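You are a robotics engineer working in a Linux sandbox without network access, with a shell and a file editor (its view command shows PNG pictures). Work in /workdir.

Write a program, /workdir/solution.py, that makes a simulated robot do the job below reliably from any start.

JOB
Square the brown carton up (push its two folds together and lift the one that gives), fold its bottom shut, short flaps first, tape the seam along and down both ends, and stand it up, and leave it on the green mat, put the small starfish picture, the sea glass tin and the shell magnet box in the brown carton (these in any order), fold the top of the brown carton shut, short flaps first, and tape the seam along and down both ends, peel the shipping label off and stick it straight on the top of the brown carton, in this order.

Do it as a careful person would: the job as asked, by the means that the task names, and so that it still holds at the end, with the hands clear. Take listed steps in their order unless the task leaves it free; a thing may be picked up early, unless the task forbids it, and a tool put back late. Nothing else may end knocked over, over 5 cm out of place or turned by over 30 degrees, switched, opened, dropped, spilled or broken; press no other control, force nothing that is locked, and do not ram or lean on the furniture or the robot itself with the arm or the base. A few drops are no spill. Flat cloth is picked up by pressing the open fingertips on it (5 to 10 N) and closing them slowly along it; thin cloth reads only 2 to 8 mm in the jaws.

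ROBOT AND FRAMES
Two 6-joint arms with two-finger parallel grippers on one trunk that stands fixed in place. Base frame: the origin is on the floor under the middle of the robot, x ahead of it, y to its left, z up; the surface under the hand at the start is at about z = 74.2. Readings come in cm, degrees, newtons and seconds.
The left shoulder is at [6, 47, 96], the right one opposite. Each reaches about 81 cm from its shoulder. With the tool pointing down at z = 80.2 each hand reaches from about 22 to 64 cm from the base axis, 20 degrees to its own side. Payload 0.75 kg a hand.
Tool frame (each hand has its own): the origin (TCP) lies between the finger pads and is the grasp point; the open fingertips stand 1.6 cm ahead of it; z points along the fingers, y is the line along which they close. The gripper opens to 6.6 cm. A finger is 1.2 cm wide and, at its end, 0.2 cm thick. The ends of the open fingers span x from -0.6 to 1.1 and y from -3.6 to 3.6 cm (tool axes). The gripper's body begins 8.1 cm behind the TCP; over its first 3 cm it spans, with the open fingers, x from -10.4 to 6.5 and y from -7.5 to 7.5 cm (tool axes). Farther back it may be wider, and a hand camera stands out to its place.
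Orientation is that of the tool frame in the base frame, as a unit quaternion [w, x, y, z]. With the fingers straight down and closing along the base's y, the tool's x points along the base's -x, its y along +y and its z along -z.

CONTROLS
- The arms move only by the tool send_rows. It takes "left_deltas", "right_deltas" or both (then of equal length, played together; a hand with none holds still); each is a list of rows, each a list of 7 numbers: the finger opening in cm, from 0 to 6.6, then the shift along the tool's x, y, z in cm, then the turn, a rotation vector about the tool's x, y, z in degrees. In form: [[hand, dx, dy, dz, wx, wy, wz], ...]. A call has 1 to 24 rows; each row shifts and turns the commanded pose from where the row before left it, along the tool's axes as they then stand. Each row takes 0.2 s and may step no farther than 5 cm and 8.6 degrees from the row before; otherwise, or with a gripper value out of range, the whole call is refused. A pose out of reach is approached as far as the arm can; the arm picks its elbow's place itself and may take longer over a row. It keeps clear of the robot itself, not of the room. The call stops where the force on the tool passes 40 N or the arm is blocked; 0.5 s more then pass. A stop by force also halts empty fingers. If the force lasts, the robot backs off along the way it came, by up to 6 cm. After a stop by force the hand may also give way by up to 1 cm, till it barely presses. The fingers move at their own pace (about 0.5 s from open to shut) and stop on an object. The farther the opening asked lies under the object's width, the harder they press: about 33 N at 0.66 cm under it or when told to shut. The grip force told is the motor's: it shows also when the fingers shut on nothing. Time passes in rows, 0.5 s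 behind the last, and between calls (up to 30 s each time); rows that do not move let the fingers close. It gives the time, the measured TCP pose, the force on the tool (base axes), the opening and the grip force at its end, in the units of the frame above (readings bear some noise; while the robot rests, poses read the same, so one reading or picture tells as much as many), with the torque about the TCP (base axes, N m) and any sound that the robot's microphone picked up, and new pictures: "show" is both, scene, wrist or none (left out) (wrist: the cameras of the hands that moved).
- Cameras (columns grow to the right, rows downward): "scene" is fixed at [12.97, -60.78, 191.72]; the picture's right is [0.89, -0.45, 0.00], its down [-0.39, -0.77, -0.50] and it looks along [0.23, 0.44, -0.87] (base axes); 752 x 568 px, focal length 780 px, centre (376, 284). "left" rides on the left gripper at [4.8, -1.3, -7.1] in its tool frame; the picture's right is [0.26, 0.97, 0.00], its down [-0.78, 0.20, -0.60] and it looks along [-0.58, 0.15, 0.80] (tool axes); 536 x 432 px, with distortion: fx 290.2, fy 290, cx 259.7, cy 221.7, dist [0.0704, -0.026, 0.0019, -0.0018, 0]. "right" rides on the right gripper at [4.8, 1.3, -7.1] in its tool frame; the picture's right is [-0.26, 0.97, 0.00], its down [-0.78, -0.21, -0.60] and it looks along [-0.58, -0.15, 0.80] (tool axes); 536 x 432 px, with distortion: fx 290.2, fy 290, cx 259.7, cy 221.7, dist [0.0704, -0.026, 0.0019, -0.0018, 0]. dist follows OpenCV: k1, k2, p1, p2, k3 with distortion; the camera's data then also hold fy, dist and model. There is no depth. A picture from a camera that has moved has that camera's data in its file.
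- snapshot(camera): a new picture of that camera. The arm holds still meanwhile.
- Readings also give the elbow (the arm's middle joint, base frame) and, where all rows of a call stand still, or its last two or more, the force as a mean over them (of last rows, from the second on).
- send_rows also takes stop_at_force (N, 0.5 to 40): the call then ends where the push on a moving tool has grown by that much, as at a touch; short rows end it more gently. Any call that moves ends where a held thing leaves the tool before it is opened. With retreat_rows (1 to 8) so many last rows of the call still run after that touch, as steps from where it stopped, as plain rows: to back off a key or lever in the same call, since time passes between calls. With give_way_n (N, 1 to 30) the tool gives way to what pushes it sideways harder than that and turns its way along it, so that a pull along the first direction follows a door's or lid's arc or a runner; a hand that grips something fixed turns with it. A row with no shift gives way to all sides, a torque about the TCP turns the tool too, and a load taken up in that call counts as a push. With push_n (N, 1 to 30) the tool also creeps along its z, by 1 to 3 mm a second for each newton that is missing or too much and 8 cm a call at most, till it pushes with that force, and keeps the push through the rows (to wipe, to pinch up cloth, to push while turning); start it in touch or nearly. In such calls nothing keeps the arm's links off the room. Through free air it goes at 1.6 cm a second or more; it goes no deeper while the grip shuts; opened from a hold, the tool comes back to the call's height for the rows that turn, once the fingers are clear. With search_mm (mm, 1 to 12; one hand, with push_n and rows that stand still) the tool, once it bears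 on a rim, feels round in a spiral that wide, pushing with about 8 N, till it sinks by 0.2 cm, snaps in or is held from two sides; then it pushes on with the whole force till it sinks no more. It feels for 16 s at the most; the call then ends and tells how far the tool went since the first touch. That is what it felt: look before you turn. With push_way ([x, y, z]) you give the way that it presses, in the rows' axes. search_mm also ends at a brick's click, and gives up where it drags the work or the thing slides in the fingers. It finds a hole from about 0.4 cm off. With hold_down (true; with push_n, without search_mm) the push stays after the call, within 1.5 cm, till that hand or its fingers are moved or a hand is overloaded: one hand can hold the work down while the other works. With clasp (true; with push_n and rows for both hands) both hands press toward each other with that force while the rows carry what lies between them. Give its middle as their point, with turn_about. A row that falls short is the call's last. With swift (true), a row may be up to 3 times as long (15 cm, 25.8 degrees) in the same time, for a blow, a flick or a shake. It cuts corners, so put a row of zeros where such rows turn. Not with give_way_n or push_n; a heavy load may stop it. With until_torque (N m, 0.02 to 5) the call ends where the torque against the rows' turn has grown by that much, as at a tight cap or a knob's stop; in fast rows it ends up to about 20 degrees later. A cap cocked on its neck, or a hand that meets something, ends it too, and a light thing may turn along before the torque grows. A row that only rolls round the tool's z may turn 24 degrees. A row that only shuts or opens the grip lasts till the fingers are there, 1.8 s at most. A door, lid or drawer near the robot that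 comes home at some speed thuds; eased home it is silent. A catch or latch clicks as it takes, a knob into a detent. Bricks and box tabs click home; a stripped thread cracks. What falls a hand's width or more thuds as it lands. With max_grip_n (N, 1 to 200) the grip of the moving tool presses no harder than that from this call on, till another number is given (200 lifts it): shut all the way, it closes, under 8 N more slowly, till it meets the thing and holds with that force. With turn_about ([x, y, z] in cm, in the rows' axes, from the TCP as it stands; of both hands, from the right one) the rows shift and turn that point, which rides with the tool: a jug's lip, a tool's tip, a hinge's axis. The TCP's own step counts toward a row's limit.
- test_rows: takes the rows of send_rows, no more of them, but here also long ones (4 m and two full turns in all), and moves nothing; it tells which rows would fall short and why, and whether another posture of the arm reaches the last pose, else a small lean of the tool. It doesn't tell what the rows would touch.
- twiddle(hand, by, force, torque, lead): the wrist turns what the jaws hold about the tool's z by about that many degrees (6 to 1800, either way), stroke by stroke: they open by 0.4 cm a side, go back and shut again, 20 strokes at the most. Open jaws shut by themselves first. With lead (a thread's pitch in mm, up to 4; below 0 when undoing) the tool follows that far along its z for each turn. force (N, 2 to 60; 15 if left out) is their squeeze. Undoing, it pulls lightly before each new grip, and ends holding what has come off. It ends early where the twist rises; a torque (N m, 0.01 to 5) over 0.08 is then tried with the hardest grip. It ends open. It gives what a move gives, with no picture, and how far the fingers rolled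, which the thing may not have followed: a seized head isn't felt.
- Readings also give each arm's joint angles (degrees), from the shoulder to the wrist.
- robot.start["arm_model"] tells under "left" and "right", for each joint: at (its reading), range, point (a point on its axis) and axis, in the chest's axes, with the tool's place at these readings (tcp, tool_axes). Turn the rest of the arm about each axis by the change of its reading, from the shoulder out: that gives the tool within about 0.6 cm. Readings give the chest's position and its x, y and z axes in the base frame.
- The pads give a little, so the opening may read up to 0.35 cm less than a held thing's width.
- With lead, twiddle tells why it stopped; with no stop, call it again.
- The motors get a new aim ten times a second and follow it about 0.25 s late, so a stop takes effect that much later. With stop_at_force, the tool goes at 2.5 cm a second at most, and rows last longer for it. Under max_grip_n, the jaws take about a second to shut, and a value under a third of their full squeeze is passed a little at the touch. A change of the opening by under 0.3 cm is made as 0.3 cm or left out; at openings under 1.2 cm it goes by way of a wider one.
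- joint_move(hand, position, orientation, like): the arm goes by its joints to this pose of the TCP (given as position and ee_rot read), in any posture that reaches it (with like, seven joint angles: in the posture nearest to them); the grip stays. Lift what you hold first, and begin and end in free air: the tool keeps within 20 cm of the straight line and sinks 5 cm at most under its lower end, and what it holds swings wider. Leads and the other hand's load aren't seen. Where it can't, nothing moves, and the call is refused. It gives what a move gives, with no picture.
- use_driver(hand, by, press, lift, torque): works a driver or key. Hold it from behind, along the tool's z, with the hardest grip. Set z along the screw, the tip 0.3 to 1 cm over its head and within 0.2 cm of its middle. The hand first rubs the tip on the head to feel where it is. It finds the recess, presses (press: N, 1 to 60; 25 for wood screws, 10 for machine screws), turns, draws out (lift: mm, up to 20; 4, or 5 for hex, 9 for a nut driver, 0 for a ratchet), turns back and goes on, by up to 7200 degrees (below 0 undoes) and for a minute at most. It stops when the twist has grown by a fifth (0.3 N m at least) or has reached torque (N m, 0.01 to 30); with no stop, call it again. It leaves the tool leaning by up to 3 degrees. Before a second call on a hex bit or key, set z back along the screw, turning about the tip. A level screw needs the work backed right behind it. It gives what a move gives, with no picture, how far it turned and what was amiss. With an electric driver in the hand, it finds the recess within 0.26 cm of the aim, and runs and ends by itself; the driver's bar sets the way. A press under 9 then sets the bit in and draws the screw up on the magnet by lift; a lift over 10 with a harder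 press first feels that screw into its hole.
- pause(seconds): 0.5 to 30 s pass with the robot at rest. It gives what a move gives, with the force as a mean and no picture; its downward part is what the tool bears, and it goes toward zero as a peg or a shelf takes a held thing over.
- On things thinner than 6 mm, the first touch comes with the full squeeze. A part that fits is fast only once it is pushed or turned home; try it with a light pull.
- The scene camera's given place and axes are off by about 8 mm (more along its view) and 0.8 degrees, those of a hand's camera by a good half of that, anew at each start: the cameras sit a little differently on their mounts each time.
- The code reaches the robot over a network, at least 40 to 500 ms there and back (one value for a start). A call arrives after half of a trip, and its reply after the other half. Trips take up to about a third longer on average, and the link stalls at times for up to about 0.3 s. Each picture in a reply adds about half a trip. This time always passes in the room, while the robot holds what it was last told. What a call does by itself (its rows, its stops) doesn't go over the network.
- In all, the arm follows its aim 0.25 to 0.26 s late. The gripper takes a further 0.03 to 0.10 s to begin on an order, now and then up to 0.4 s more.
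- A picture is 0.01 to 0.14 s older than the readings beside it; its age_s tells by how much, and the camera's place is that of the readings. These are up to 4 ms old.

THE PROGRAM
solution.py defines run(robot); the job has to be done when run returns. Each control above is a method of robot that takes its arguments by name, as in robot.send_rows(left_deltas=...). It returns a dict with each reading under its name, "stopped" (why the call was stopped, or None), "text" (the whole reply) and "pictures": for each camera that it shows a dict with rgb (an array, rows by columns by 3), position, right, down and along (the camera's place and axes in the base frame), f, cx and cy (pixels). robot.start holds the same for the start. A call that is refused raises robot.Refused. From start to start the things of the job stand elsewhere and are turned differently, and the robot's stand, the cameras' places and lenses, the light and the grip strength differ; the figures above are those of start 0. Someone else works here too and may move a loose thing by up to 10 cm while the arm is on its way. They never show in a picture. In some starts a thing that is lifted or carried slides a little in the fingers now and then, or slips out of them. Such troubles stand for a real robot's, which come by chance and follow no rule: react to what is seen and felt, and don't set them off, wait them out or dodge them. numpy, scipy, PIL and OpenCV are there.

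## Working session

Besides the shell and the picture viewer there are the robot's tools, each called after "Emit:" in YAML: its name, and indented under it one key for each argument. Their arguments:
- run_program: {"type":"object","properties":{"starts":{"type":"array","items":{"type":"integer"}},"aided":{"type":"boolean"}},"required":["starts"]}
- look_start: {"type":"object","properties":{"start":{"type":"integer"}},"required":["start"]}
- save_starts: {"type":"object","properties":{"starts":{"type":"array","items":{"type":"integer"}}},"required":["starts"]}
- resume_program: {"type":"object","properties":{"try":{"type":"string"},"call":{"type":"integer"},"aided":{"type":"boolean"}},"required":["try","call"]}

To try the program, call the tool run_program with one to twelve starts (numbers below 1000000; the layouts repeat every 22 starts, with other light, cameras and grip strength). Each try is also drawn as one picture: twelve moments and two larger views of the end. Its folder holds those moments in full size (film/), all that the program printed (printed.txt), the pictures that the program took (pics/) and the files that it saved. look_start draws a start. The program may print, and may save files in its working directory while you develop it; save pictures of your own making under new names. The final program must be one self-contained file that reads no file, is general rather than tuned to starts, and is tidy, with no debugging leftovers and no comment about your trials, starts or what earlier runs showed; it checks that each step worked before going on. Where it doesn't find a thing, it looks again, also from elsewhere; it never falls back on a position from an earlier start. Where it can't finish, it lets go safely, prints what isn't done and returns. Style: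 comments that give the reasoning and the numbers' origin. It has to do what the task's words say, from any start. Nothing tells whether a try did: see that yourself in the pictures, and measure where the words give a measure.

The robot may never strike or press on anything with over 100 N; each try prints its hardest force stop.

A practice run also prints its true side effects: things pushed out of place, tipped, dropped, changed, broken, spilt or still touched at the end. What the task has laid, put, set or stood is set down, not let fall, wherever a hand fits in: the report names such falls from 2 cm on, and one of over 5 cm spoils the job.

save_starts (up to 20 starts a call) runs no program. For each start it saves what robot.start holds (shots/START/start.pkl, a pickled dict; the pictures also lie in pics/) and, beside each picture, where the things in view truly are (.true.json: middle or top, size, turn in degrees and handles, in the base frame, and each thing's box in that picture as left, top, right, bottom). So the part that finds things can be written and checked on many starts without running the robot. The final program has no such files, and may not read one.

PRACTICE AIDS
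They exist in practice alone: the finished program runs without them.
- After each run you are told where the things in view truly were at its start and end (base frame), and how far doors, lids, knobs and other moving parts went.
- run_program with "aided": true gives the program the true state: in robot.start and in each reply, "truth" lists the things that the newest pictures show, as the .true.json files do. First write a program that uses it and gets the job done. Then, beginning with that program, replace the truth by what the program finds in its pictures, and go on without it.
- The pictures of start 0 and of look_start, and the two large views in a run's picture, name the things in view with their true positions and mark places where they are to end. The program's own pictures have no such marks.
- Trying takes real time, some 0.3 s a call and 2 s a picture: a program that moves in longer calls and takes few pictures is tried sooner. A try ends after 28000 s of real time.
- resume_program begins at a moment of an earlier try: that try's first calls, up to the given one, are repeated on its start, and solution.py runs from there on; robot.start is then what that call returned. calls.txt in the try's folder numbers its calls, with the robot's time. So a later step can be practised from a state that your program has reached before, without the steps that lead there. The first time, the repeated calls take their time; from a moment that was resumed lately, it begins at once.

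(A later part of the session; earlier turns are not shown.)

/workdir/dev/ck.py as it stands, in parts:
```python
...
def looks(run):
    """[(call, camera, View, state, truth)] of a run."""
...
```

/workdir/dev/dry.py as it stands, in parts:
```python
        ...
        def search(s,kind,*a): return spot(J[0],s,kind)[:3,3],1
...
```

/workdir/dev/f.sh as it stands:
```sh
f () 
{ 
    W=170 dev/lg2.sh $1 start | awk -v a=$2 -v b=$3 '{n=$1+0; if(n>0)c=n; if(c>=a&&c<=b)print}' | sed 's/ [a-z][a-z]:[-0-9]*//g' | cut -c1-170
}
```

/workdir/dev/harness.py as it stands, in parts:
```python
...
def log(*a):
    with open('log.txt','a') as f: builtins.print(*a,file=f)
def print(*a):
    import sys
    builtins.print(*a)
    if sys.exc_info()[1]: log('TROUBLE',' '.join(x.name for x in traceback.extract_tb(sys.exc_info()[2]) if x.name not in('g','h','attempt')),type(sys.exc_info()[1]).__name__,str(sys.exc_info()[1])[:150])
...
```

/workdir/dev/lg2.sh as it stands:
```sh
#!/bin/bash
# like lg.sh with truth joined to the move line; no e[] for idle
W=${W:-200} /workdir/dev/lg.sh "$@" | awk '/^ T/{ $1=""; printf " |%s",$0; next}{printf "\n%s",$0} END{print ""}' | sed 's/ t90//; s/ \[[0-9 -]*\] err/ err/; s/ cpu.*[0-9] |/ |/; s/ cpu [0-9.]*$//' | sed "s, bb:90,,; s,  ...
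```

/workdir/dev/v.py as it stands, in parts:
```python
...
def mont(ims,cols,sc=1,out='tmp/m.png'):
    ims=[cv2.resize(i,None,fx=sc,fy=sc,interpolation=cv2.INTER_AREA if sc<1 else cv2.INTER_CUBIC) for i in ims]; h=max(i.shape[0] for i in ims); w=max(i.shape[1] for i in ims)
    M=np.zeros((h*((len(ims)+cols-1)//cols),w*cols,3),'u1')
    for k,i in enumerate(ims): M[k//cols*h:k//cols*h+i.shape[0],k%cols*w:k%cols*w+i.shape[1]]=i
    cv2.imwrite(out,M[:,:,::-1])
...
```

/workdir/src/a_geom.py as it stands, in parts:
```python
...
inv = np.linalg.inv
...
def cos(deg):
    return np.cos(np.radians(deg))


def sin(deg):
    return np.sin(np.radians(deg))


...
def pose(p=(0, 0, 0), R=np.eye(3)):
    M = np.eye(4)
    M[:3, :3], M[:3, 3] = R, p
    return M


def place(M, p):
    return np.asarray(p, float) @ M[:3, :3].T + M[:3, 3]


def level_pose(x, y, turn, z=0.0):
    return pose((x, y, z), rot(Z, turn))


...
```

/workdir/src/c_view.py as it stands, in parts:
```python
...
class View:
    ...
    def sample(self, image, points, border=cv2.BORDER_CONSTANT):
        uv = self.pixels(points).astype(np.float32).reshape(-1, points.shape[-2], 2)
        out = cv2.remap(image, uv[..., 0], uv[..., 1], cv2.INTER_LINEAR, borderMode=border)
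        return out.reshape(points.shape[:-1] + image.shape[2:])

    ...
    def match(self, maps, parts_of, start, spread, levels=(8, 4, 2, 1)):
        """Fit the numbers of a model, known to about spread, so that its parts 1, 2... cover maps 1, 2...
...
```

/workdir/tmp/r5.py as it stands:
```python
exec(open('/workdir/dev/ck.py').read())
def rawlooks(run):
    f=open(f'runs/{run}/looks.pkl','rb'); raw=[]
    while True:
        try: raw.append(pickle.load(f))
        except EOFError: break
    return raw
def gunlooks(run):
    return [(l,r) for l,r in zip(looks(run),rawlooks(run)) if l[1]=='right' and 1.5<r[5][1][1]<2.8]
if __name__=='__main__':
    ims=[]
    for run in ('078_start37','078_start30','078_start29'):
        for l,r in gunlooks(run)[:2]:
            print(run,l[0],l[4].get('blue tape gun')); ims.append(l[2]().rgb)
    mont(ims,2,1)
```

```bash
cd /workdir; . dev/f.sh; f 078_start40 651 690; echo; f 078_start30 320 348
```

```text
652 r[52.3 -19.2 88.2] e[0 0 0.2] F[-3 -1 -3] g2.2 | C[46.3,-1.6,79.2] y-47 G[0.1 0.1 -0.2] tw1,-6
 carton [40.8 -6.9] turn -46.4 skew 90 err [-0.0 -0.0] turn 0.7 skew 0 agree 0.99 misfit 4010
655 r[51.2 -17.7 80.3] e[0.2 -0.1 0.6] F[1 0 -2] g2.2 | C[46.3,-1.6,79.2] y-47 G[0.2 0.1 -0.2] tw1,-6
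658 r[50.5 -17 79.5] e[0.1 0 -0.3] F[3 1 -7] g2.2 | C[46.3,-1.6,79.2] y-47 G[0.2 0.2 -0.2] tw1,-6
659 r[50.1 -16.8 79.3] e[-0.1 0 -0.5] F[4 1 -7] g2.2 | C[46.3,-1.6,79.2] y-47 G[0.2 0.1 -0.2] tw1,-6
660 r[49.9 -16.5 79.3] e[0 0 -0.5] F[3 0 -7] g2.2 | C[46.3,-1.6,79.2] y-47 G[0.2 0.1 -0.2] tw1,-5
661 r[49.7 -16.3 79.3] e[0 0 -0.5] F[3 1 -6] g2.2 | C[46.3,-1.6,79.2] y-47 G[0.2 0.1 -0.3] tw1,-6
662 r[49.5 -15.9 79.3] e[0.1 0.1 -0.5] F[3 1 -8] g2.2 | C[46.3,-1.6,79.2] y-47 G[0.2 0.1 -0.2] tw0,-6
663 r[49.5 -15.9 79.3] e[0.3 -0.1 -0.5] F[4 0 -8] g2.2 | C[46.3,-1.6,79.2] y-47 G[0.2 0.1 -0.2] tw1,-6
664 r[49.6 -15.8 79.4] e[0.6 -0.3 -0.4] F[6 -1 -7] g2.2 | C[46.3,-1.6,79.2] y-47 G[0.2 0.1 -0.2] tw0,-5
665 r[49.5 -15.7 79.5] e[0.1 0.2 -0.3] F[5 -3 -6] g2.2 | C[46.3,-1.6,79.2] y-47 G[0.2 0.2 -0.2] tw2,-5
666 r[48.9 -15.4 80.4] e[-0.5 0.5 -0.4] F[3 -3 -7] g2.2 | C[46.3,-1.6,79.2] y-47 G[0.1 0.4 -0.2] tw5,-6
667 r[49.2 -15.5 83.7] e[-0.3 0.5 0] F[4 -3 -8] g2.2 | C[46.3,-1.6,79.2] y-47 G[0.1 0.4 -0.2] tw5,-5
668 r[50.3 -16.6 79.9] e[0.1 0.1 0.2] F[2 0 -4] g2.3 | C[46.3,-1.6,79.2] y-47 G[0.1 0.4 -0.2] tw6,-5
669 !! heard:rip
669 r[48.9 -15.4 79.6] e[-0.6 0.6 -0.2] F[7 -4 -6] g2.2 | C[46.3,-1.6,79.2] y-47 G[0.0 0.4 -0.2] tw5,-6
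670 !! heard:rip
670 r[48.5 -15.2 80.5] e[-0.9 0.7 -0.3] F[3 -2 -8] g2.3 | C[46.3,-1.6,79.2] y-47 G[-0.0 0.5 -0.3] tw7,-6
671 !! heard:snap,rip
671 r[48.8 -15.3 83.8] e[-0.6 0.6 0.1] F[3 -3 -8] g2.3 | C[46.3,-1.6,79.2] y-47 G[0.0 0.6 -0.2] tw7,-6
672 r[49 -15.3 84.9] e[-0.5 0.6 0.5] F[4 0 -6] g2.3 | C[46.3,-1.6,79.2] y-47 G[-0.0 0.5 -0.3] tw8,-6
673 r[48.8 -15.1 86.5] e[-0.5 0.7 0.5] F[3 1 -6] g2.3 | C[46.3,-1.6,79.2] y-47 G[0.1 0.6 -0.2] tw7,-6
674 r[47.9 -14 86.5] e[-0.2 0.5 0.6] F[5 -1 -5] g2.3 | C[46.3,-1.6,79.2] y-47 G[0.0 0.6 -0.2] tw7,-5
675 r[48.1 -14.4 85.8] e[0.4 -0.3 0.4] F[7 -3 2] g2.2 | C[46.3,-1.6,79.2] y-47 G[0.2 0.5 -0.2] tw5,-5
676 r[47.5 -13.5 86] e[1.6 -1.1 0.7] F[9 -6 5] g2.3 | C[46.3,-1.6,79.2] y-47 G[-0.1 0.6 -0.2] tw8,-5
677 r[44 -9.3 86.1] e[3.2 -2.4 0.8] F[10 -8 8] g3 | C[46.3,-1.6,79.2] y-47 G[-0.7 1.5 -0.4] tw24,-11
TROUBLE close_end _tape tape_up tape_seam roll Trouble the roller has caught
680 l[35.7 -0.9 84.8] e[0 0 0.1] F[0 -1 4] g6.6 | C[46.2,-1.5,79.2] y-46 G[-0.6 1.8 -0.4] tw23,-10
681 l[32.3 2.8 88.7] e[0 0.2 -0.9] F[1 -2 -2] g6.6 | C[45.0,0.2,79.2] y-45 G[-0.2 1.7 -0.4] tw18,-11
682 r[46 -11.8 91.2] e[-0.1 -0.3 -1.3] F[0 -1 -5] g2.3 | C[44.8,0.9,79.2] y-42 G[0.6 0.5 -0.3] tw5,-7
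683 !! heard:snap
688 r[63 -42.4 76.9] e[0.5 -0.3 0.7] F[2 0 -3] g2.2 | C[44.8,0.9,79.2] y-42 G[0.6 0.0 0.2] tw-0,-1
689 r[45 -40.6 75.4] e[0.5 0 0.4] F[3 0 -1] g5 | C[44.8,0.9,79.2] y-42
690 r[45 -41.9 82.1] e[0.3 0.1 0.2] F[-2 1 -2] g5
 backed off 695
 carton [42.7 -0.4] turn -66.5 skew 90 err [-0.1 0.1] turn -0.5 skew 1 agree 0.99 misfit 1073 | C[49.7,2.7,79.2] y-66
TROUBLE close_end fold_shut fold_long_flaps reach_for_carton approach travel Trouble the path is out of the right arms range

321 r[50.8 -20.3 95.8] e[0 0 0.4] F[-3 0 -4] g2.2 | C[33.6,-12.5,86.6] y-51 G[-0.2 0.1 -0.1] tw0,-5
 carton [39.9 -7.4] turn -50.7 skew 90 err [0.3 0.4] turn -0.2 skew 1 agree 0.98 misfit 2886 | C[33.6,-12.5,86.6] y-51 G[-0.2 0.2 -0.2] tw0,-5
324 r[49.5 -18.9 87.9] e[0.2 0 0.7] F[0 -1 -2] g2.2 | C[33.6,-12.5,86.6] y-51 G[-0.3 0.1 -0.2] tw-0,-5
326 r[48.7 -18.3 86.8] e[-0.1 0 -0.4] F[4 0 -5] g2.2 | C[33.6,-12.5,86.6] y-51 G[-0.2 0.1 -0.2] tw0,-6
327 r[48.5 -18 86.9] e[-0.1 0 -0.3] F[3 0 -6] g2.2 | C[33.6,-12.5,86.6] y-51 G[-0.3 0.0 -0.2] tw0,-5
328 r[48.2 -17.8 86.7] e[-0.2 -0.1 -0.5] F[4 0 -7] g2.2 | C[33.6,-12.5,86.6] y-51 G[-0.3 -0.0 -0.2] tw-0,-6
329 r[48 -17.5 86.6] e[-0.1 0 -0.6] F[4 0 -6] g2.2 | C[33.6,-12.5,86.6] y-51 G[-0.3 0.0 -0.2] tw-0,-5
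330 r[47.7 -17.2 86.6] e[-0.2 0 -0.6] F[3 0 -6] g2.2 | C[33.6,-12.5,86.6] y-51 G[-0.3 0.1 -0.2] tw0,-5
331 r[47.7 -17.2 86.5] e[0 -0.3 -0.7] F[4 0 -7] g2.2 | C[33.6,-12.5,86.6] y-51 G[-0.3 0.0 -0.2] tw0,-5
332 r[47.6 -17.1 86.4] e[0.2 -0.5 -0.8] F[5 -2 -6] g2.2 | C[33.6,-12.5,86.6] y-51 G[-0.4 0.1 -0.2] tw0,-6
333 r[47.3 -17 86.5] e[-0.5 0.1 -0.7] F[5 -4 -6] g2.2 | C[33.6,-12.5,86.6] y-51 G[-0.3 0.1 -0.2] tw3,-6
334 r[47 -16.5 87.8] e[-0.8 0.6 -0.4] F[2 -2 -6] g2.3 | C[33.6,-12.5,86.6] y-51 G[-0.3 0.3 -0.2] tw6,-6
335 r[47.3 -16.5 90.9] e[-0.5 0.6 -0.2] F[1 -2 -7] g2.3 | C[33.6,-12.5,86.6] y-51 G[-0.4 0.3 -0.2] tw7,-5
336 r[48.2 -17.9 86.9] e[-0.2 0 -0.3] F[3 1 -4] g2.3 | C[33.6,-12.5,86.6] y-51 G[-0.5 0.4 -0.2] tw6,-6
337 r[46.9 -16.4 86.8] e[-0.9 0.7 -0.4] F[5 -3 -6] g2.3 | C[33.6,-12.5,86.6] y-51 G[-0.3 0.4 -0.2] tw6,-6
338 r[46.7 -16.2 87.8] e[-1.1 0.8 -0.4] F[1 -2 -8] g2.4 | C[33.6,-12.5,86.6] y-51 G[-0.4 0.5 -0.3] tw7,-6
339 !! heard:rip
339 r[47 -16.4 90.9] e[-0.8 0.7 -0.2] F[1 -3 -8] g2.4 | C[33.6,-12.5,86.6] y-51 G[-0.4 0.5 -0.2] tw9,-5
340 r[47 -16.5 92] e[-0.8 0.6 0.1] F[1 0 -7] g2.4 | C[33.6,-12.5,86.6] y-51 G[-0.4 0.4 -0.2] tw8,-5
341 r[47.1 -16.3 93.4] e[-0.6 0.6 0.1] F[1 0 -6] g2.4 | C[33.6,-12.5,86.6] y-51 G[-0.4 0.5 -0.2] tw8,-6
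342 r[46.4 -15.4 93.4] e[-0.1 0.2 0] F[5 -1 -4] g2.3 | C[33.6,-12.5,86.6] y-51 G[-0.2 0.4 -0.1] tw5,-4
343 !! heard:rip
343 r[46.6 -15.8 92.7] e[0.4 -0.6 -0.1] F[7 -3 6] g2.2 | C[33.6,-12.5,86.6] y-51 G[-0.2 0.3 -0.1] tw4,-4
344 r[46 -14.8 93] e[1.4 -1.6 0.2] F[7 -8 6] g2.3 | C[33.6,-12.5,86.6] y-51 G[-0.4 0.4 -0.0] tw7,-4
345 r[42.3 -10.1 93.6] e[2.4 -2.7 0.8] F[6 -9 10] g3.1 | C[33.9,-12.3,86.6] y-51 G[-0.5 1.9 -0.2] tw24,-6
TROUBLE close_end _tape tape_up tape_seam roll Trouble the roller has caught
346 STOP stopped (right hand):the arm was blocked; the commanded pose is now the measured one
348 l[35.5 -0.7 92.1] e[0 0 0.1] F[-1 0 1] g6.6 | C[33.9,-12.3,86.6] y-51 G[-0.5 2.2 -0.2] tw23,-5
```

```bash
cd /workdir; cat > tmp/r9.py <<'EOF'
exec(open('/workdir/tmp/r5.py').read().split("if __name__")[0])
ims=[]
for run in ('078_start34','078_start54','078_start38'):
  for l in looks(run):
    g=l[4].get('blue tape gun')
    if l[1]=='right' and g and g['tilt']<5 and l[0]>60 and l[0]<260:
        v=l[2](); M=level_pose(*g['centre'][:2],g['yaw']); print(run,l[0],place(inv(M),v.pose[:3,3]))
        if len(ims)>=4: break
        for z in (74.3,79.3):
            xs,ys=np.arange(6,18,0.025),np.arange(4,-8,-0.025)
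            P=np.stack(np.meshgrid(xs,ys,[z]),-1)[:,:,0]; im=v.sample(v.rgb,place(M,P)).copy()
            for k in range(0,480,40): im[k,::4]=255; im[::4,k]=255
            cv2.circle(im,(int((14.15-6)*40),int((4+5.1)*40)),48,(255,0,255),1); ims.append(im)
mont(ims,2,1)
EOF
python3 tmp/r9.py
```

```text
078_start34 61 [-24.9  13.7  99.8]
078_start34 87 [  0.1   0.2 116.2]
078_start34 178 [-18.    6.3  98.9]
078_start54 78 [  0.1  -0.6 116.2]
078_start38 65 [  3.1   7.2 101.5]
```

View /workdir/tmp/m.png

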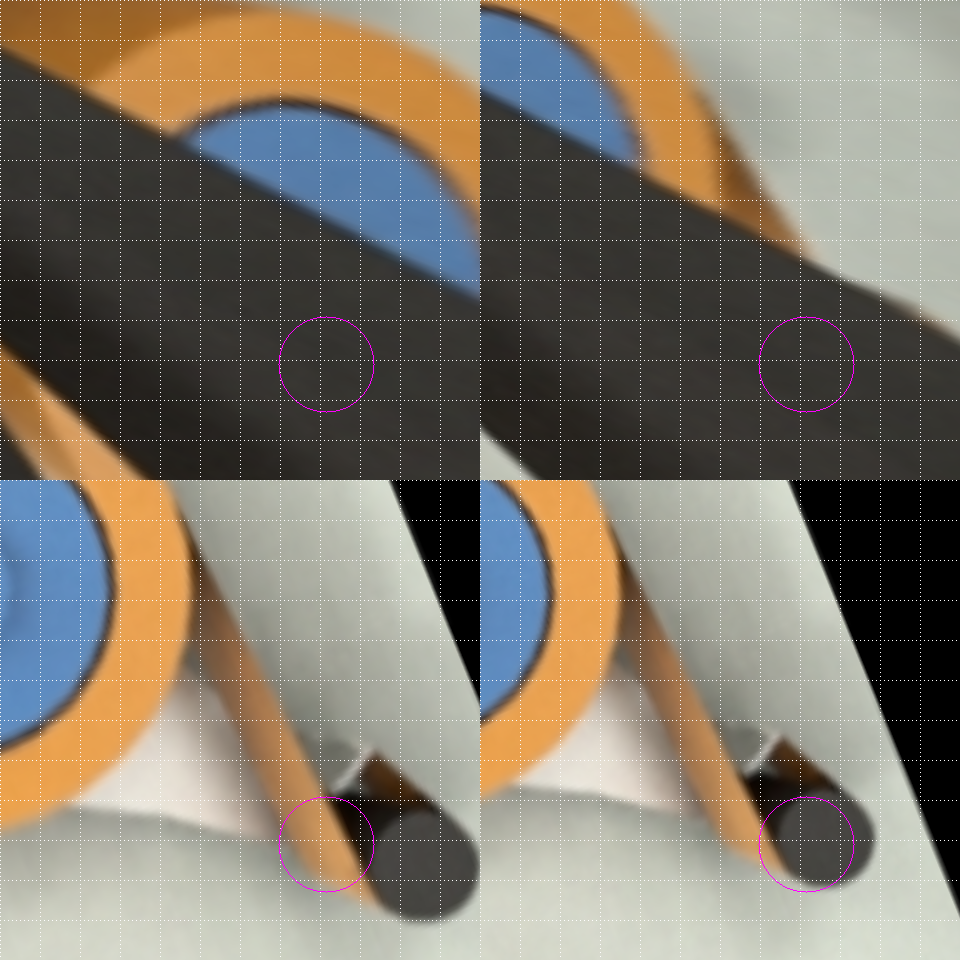

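```bash
cd /workdir; cat > tmp/t1.py <<'EOF'
import re,sys,glob,numpy as np
def trace(run):
    L=open(f'runs/{run}/log.txt').read().split('\n'); out=[]; cur=None; c=None; heard={}
    for i,l in enumerate(L):
        m=re.match(r'(\d+) !! heard: (.*)',l)
        if m: heard[m[1]]=m[2]
        m=re.match(r'\s+carton \[(.*?) (.*?)\] turn (\S+).*err \[(\S+) (\S+)\] turn (\S+)',l)
        if m: x,y,t,ex,ey,et=map(float,m.groups()); c=(x-ex,y-ey,np.radians(t-et),et)
        if 'in hand' in l:
            if ' 1. ]' in l: cur=None
            elif cur is None: cur=[]; out.append(cur)
            else: cur=None
        m=re.match(r'(\d+) .*r\[(.*?)\] e\[(.*?)\] F\[(.*?)\] g(\S+)',l)
        if m and cur is not None and c:
            p,e,F=(np.array(m[k].split(),float) for k in(2,3,4)); u=np.array([np.cos(c[2]),np.sin(c[2])]); v=np.array([-u[1],u[0]])
            g=re.search(r'G\[(.*?)\] tw(\S+),(\S+)',L[i+1]); z0=91.4 if cur and cur[0][3]>3 and cur[0][9]>92 or not cur and p[2]>92 else 84.0
            cur.append((m[1],(p[:2]-c[:2])@u,(p[:2]-c[:2])@v,p[2]-z0,e[:2]@u,e[2],F[:2]@u,F[2],float(m[5]),p[2],(g[2],g[3]) if g else '',heard.get(m[1],''),c[3]))
    return out
def show(t,lo=-99,hi=99):
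    for r in t:
        if lo<r[1]<hi: print('%s x%5.1f y%5.1f z%5.1f lag%5.1f %4.1f F%3.0f %3.0f g%.1f'%r[:9],*r[10],r[11])
if __name__=='__main__':
  for run in sys.argv[1:]:
    for t in trace(run)[:2]:
        print('#',run); show([r for r in t if r[3]>0.5 and r[3]<3.2],0,13)
EOF
python3 tmp/t1.py 078_start34 078_start38 078_start54 078_start50 078_start53 078_start27 078_start26 078_start33
```

```text
# 078_start34
292 x 11.7 y  0.5 z  1.5 lag -0.6  1.0 F  1  -6 g2.2 3 -2 
293 x 11.5 y  0.5 z  2.6 lag -0.5  0.7 F  2  -6 g2.2 3 -3 
294 x  9.7 y  0.5 z  2.3 lag -0.6  0.3 F  2  -5 g2.2 2 -2 
295 x  9.5 y  0.3 z  1.5 lag -0.2  0.1 F  3   0 g2.2 1 -3 rip
296 x  8.0 y  0.4 z  1.5 lag  0.7  0.2 F  5   2 g2.2 1 -2 rip
# 078_start34
654 x 12.0 y -0.1 z  1.1 lag -0.5  0.6 F  3  -7 g2.2 4 -1 
655 x 11.4 y -0.2 z  2.4 lag -0.9  0.4 F  2  -7 g2.2 3 -2 
656 x  9.7 y -0.1 z  1.8 lag -0.8 -0.2 F  3  -6 g2.2 2 -1 
657 x  9.7 y -0.1 z  1.4 lag -0.4  0.0 F  5   0 g2.2 1 -1 rip
658 x  7.0 y -0.3 z  1.3 lag -0.5 -0.1 F  2   1 g2.2 1 -0 rip
# 078_start38
288 x 12.2 y  0.3 z  0.7 lag -0.4  0.2 F  3  -6 g2.2 3 -4 
289 x 11.8 y  0.3 z  2.3 lag -0.6  0.3 F  3  -6 g2.2 1 -4 
290 x  9.9 y  0.3 z  1.9 lag -0.7 -0.0 F  2  -6 g2.2 1 -4 
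291 x  9.8 y  0.3 z  1.7 lag -0.3  0.3 F  3   3 g2.2 0 -4 rip
292 x  8.3 y  0.3 z  1.6 lag  0.8  0.3 F  7   5 g2.2 -0 -3 rip
# 078_start38
686 x 12.7 y  0.3 z  0.6 lag -0.6  0.1 F  5  -7 g2.2 3 -4 
687 x 12.3 y  0.1 z  2.3 lag -0.8  0.3 F  3  -7 g2.2 3 -3 
688 x 10.4 y  0.1 z  2.2 lag -0.9  0.2 F  3  -4 g2.2 1 -2 rip
689 x 10.4 y  0.3 z  1.9 lag -0.4  0.5 F  4   3 g2.2 0 -2 
690 x  8.2 y  0.3 z  1.9 lag -0.1  0.6 F  1  -1 g2.2 1 -0 rip
# 078_start54
288 x 11.9 y  0.5 z  0.8 lag -0.6  0.3 F  3  -7 g2.2 5 -2 
289 x 11.2 y  0.6 z  2.5 lag -0.9  0.6 F  3  -6 g2.2 5 -3 
290 x  9.5 y  0.6 z  2.2 lag -0.9  0.2 F  3  -6 g2.2 3 -4 
291 x  9.6 y  0.5 z  1.7 lag -0.3  0.3 F  4   2 g2.2 1 -3 rip
292 x  7.5 y  0.4 z  1.7 lag  0.0  0.3 F  3   2 g2.2 2 -2 rip
# 078_start54
676 x 12.0 y  0.3 z  0.7 lag -0.4  0.2 F  5  -8 g2.2 4 -4 
677 x 11.4 y  0.2 z  2.2 lag -0.8  0.3 F  1  -7 g2.2 4 -3 
678 x  9.8 y  0.1 z  2.0 lag -0.7  0.0 F  3  -5 g2.2 2 -4 
679 x  9.8 y  0.3 z  1.7 lag -0.2  0.4 F  3   2 g2.2 1 -3 rip
680 x  9.1 y  0.5 z  1.8 lag  1.7  0.5 F  5  -1 g2.2 2 -2 
# 078_start50
301 x 11.6 y  0.8 z  2.5 lag -0.8  0.3 F  1  -6 g2.2 2 -2 
302 x 10.2 y  0.7 z  1.8 lag -0.5 -0.2 F  3  -4 g2.2 1 -3 
303 x  9.9 y  0.7 z  1.5 lag -0.2  0.2 F  5   4 g2.2 -0 -2 rip
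304 x  9.0 y  0.7 z  1.6 lag  1.3  0.2 F  3  -2 g2.2 0 -1 
# 078_start50
684 x 11.6 y  0.4 z  2.2 lag -0.9  0.1 F  3  -7 g2.2 3 -1 
685 x 10.0 y  0.4 z  1.8 lag -0.5 -0.1 F  3  -6 g2.2 1 -1 
686 x  9.9 y  0.4 z  1.6 lag -0.2  0.2 F  4   2 g2.2 0 -0 rip
687 x  7.6 y  0.3 z  1.5 lag -0.1  0.2 F  4   2 g2.2 0 -0 rip
# 078_start53
294 x 11.5 y  0.5 z  2.5 lag -0.6  0.4 F  3  -6 g2.2 4 -3 
295 x 10.0 y  0.4 z  2.1 lag -0.4  0.1 F  5  -6 g2.2 1 -2 
296 x  9.5 y  0.3 z  1.7 lag -0.3  0.3 F  4   3 g2.2 1 -2 rip
297 x  6.9 y  0.2 z  1.6 lag -0.4  0.3 F  1   1 g2.2 1 -0 rip
# 078_start27
285 x 11.4 y  0.4 z  2.3 lag -0.8  0.2 F  2  -7 g2.2 3 -5 
286 x  9.8 y  0.4 z  1.9 lag -0.6 -0.1 F  3  -4 g2.2 3 -4 
287 x 10.0 y  0.4 z  1.5 lag -0.0  0.1 F  5   3 g2.2 1 -5 
288 x  9.3 y  0.5 z  1.5 lag  1.9  0.1 F 10   5 g2.2 2 -5 
# 078_start27
428 x 11.2 y  0.4 z  2.4 lag -0.8  0.2 F  0  -7 g2.2 3 -4 
429 x  9.7 y  0.7 z  1.9 lag -0.4 -0.1 F  3  -4 g2.2 2 -3 
430 x  9.5 y  0.4 z  1.4 lag -0.2  0.0 F  4   3 g2.2 1 -3 rip
431 x  7.6 y  0.4 z  1.5 lag  0.4  0.1 F  4   2 g2.2 2 -2 rip
# 078_start26
291 x 11.7 y  0.2 z  0.8 lag -0.6  0.3 F  2  -7 g2.3 7 -6 rip
292 x 11.5 y  0.3 z  2.4 lag -0.7  0.5 F  2  -7 g2.3 7 -6 
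293 x  9.7 y  0.5 z  2.1 lag -0.7  0.1 F  2  -5 g2.2 3 -5 
294 x  9.8 y  0.4 z  1.6 lag -0.1  0.2 F  4   2 g2.2 1 -4 
295 x  9.3 y  0.5 z  1.6 lag  2.0  0.2 F 10   6 g2.2 2 -4 
# 078_start26
685 x 12.3 y  0.1 z  0.8 lag -0.6  0.3 F  3  -8 g2.3 5 -7 
686 x 12.0 y  0.1 z  2.2 lag -0.9  0.2 F  3  -7 g2.3 6 -6 
687 x 10.0 y  0.1 z  2.3 lag -0.9  0.4 F  3  -6 g2.2 2 -6 
688 x 10.3 y  0.2 z  1.9 lag -0.2  0.6 F  4   4 g2.2 0 -5 
689 x  9.8 y  0.3 z  2.0 lag  1.9  0.6 F 12   7 g2.2 2 -5 
# 078_start33
283 x 11.4 y -0.1 z  2.4 lag -0.8  0.4 F  3  -6 g2.2 
284 x 10.0 y -0.1 z  1.9 lag -0.4 -0.1 F  4  -5 g2.2 2 -3 
285 x  9.7 y -0.2 z  1.4 lag -0.2  0.1 F  4   3 g2.2 0 -3 rip
286 x  9.2 y -0.3 z  1.6 lag  1.8  0.2 F 11   4 g2.2 1 -3 
# 078_start33
423 x 11.5 y  0.0 z  2.4 lag -0.7  0.4 F  2  -6 g2.2 3 -3 
424 x 10.0 y  0.1 z  2.0 lag -0.4 -0.0 F  3  -5 g2.2 3 -3 
425 x  9.6 y -0.1 z  1.5 lag -0.3  0.2 F  5   3 g2.2 0 -3 rip
426 x  8.9 y  0.0 z  1.7 lag  1.6  0.3 F 11   6 g2.2 1 -2 
```

```bash
cd /workdir && wc -l src/*.py
```

```text
   122 src/a_geom.py
   420 src/b_arm.py
   138 src/c_view.py
   141 src/d_things.py
   102 src/e_calib.py
   227 src/f_sight.py
   153 src/g_square.py
   382 src/h_close.py
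    83 src/i_turn.py
   116 src/j_load.py
   120 src/k_label.py
    88 src/l_job.py
     6 src/z_run.py
  2098 total
```

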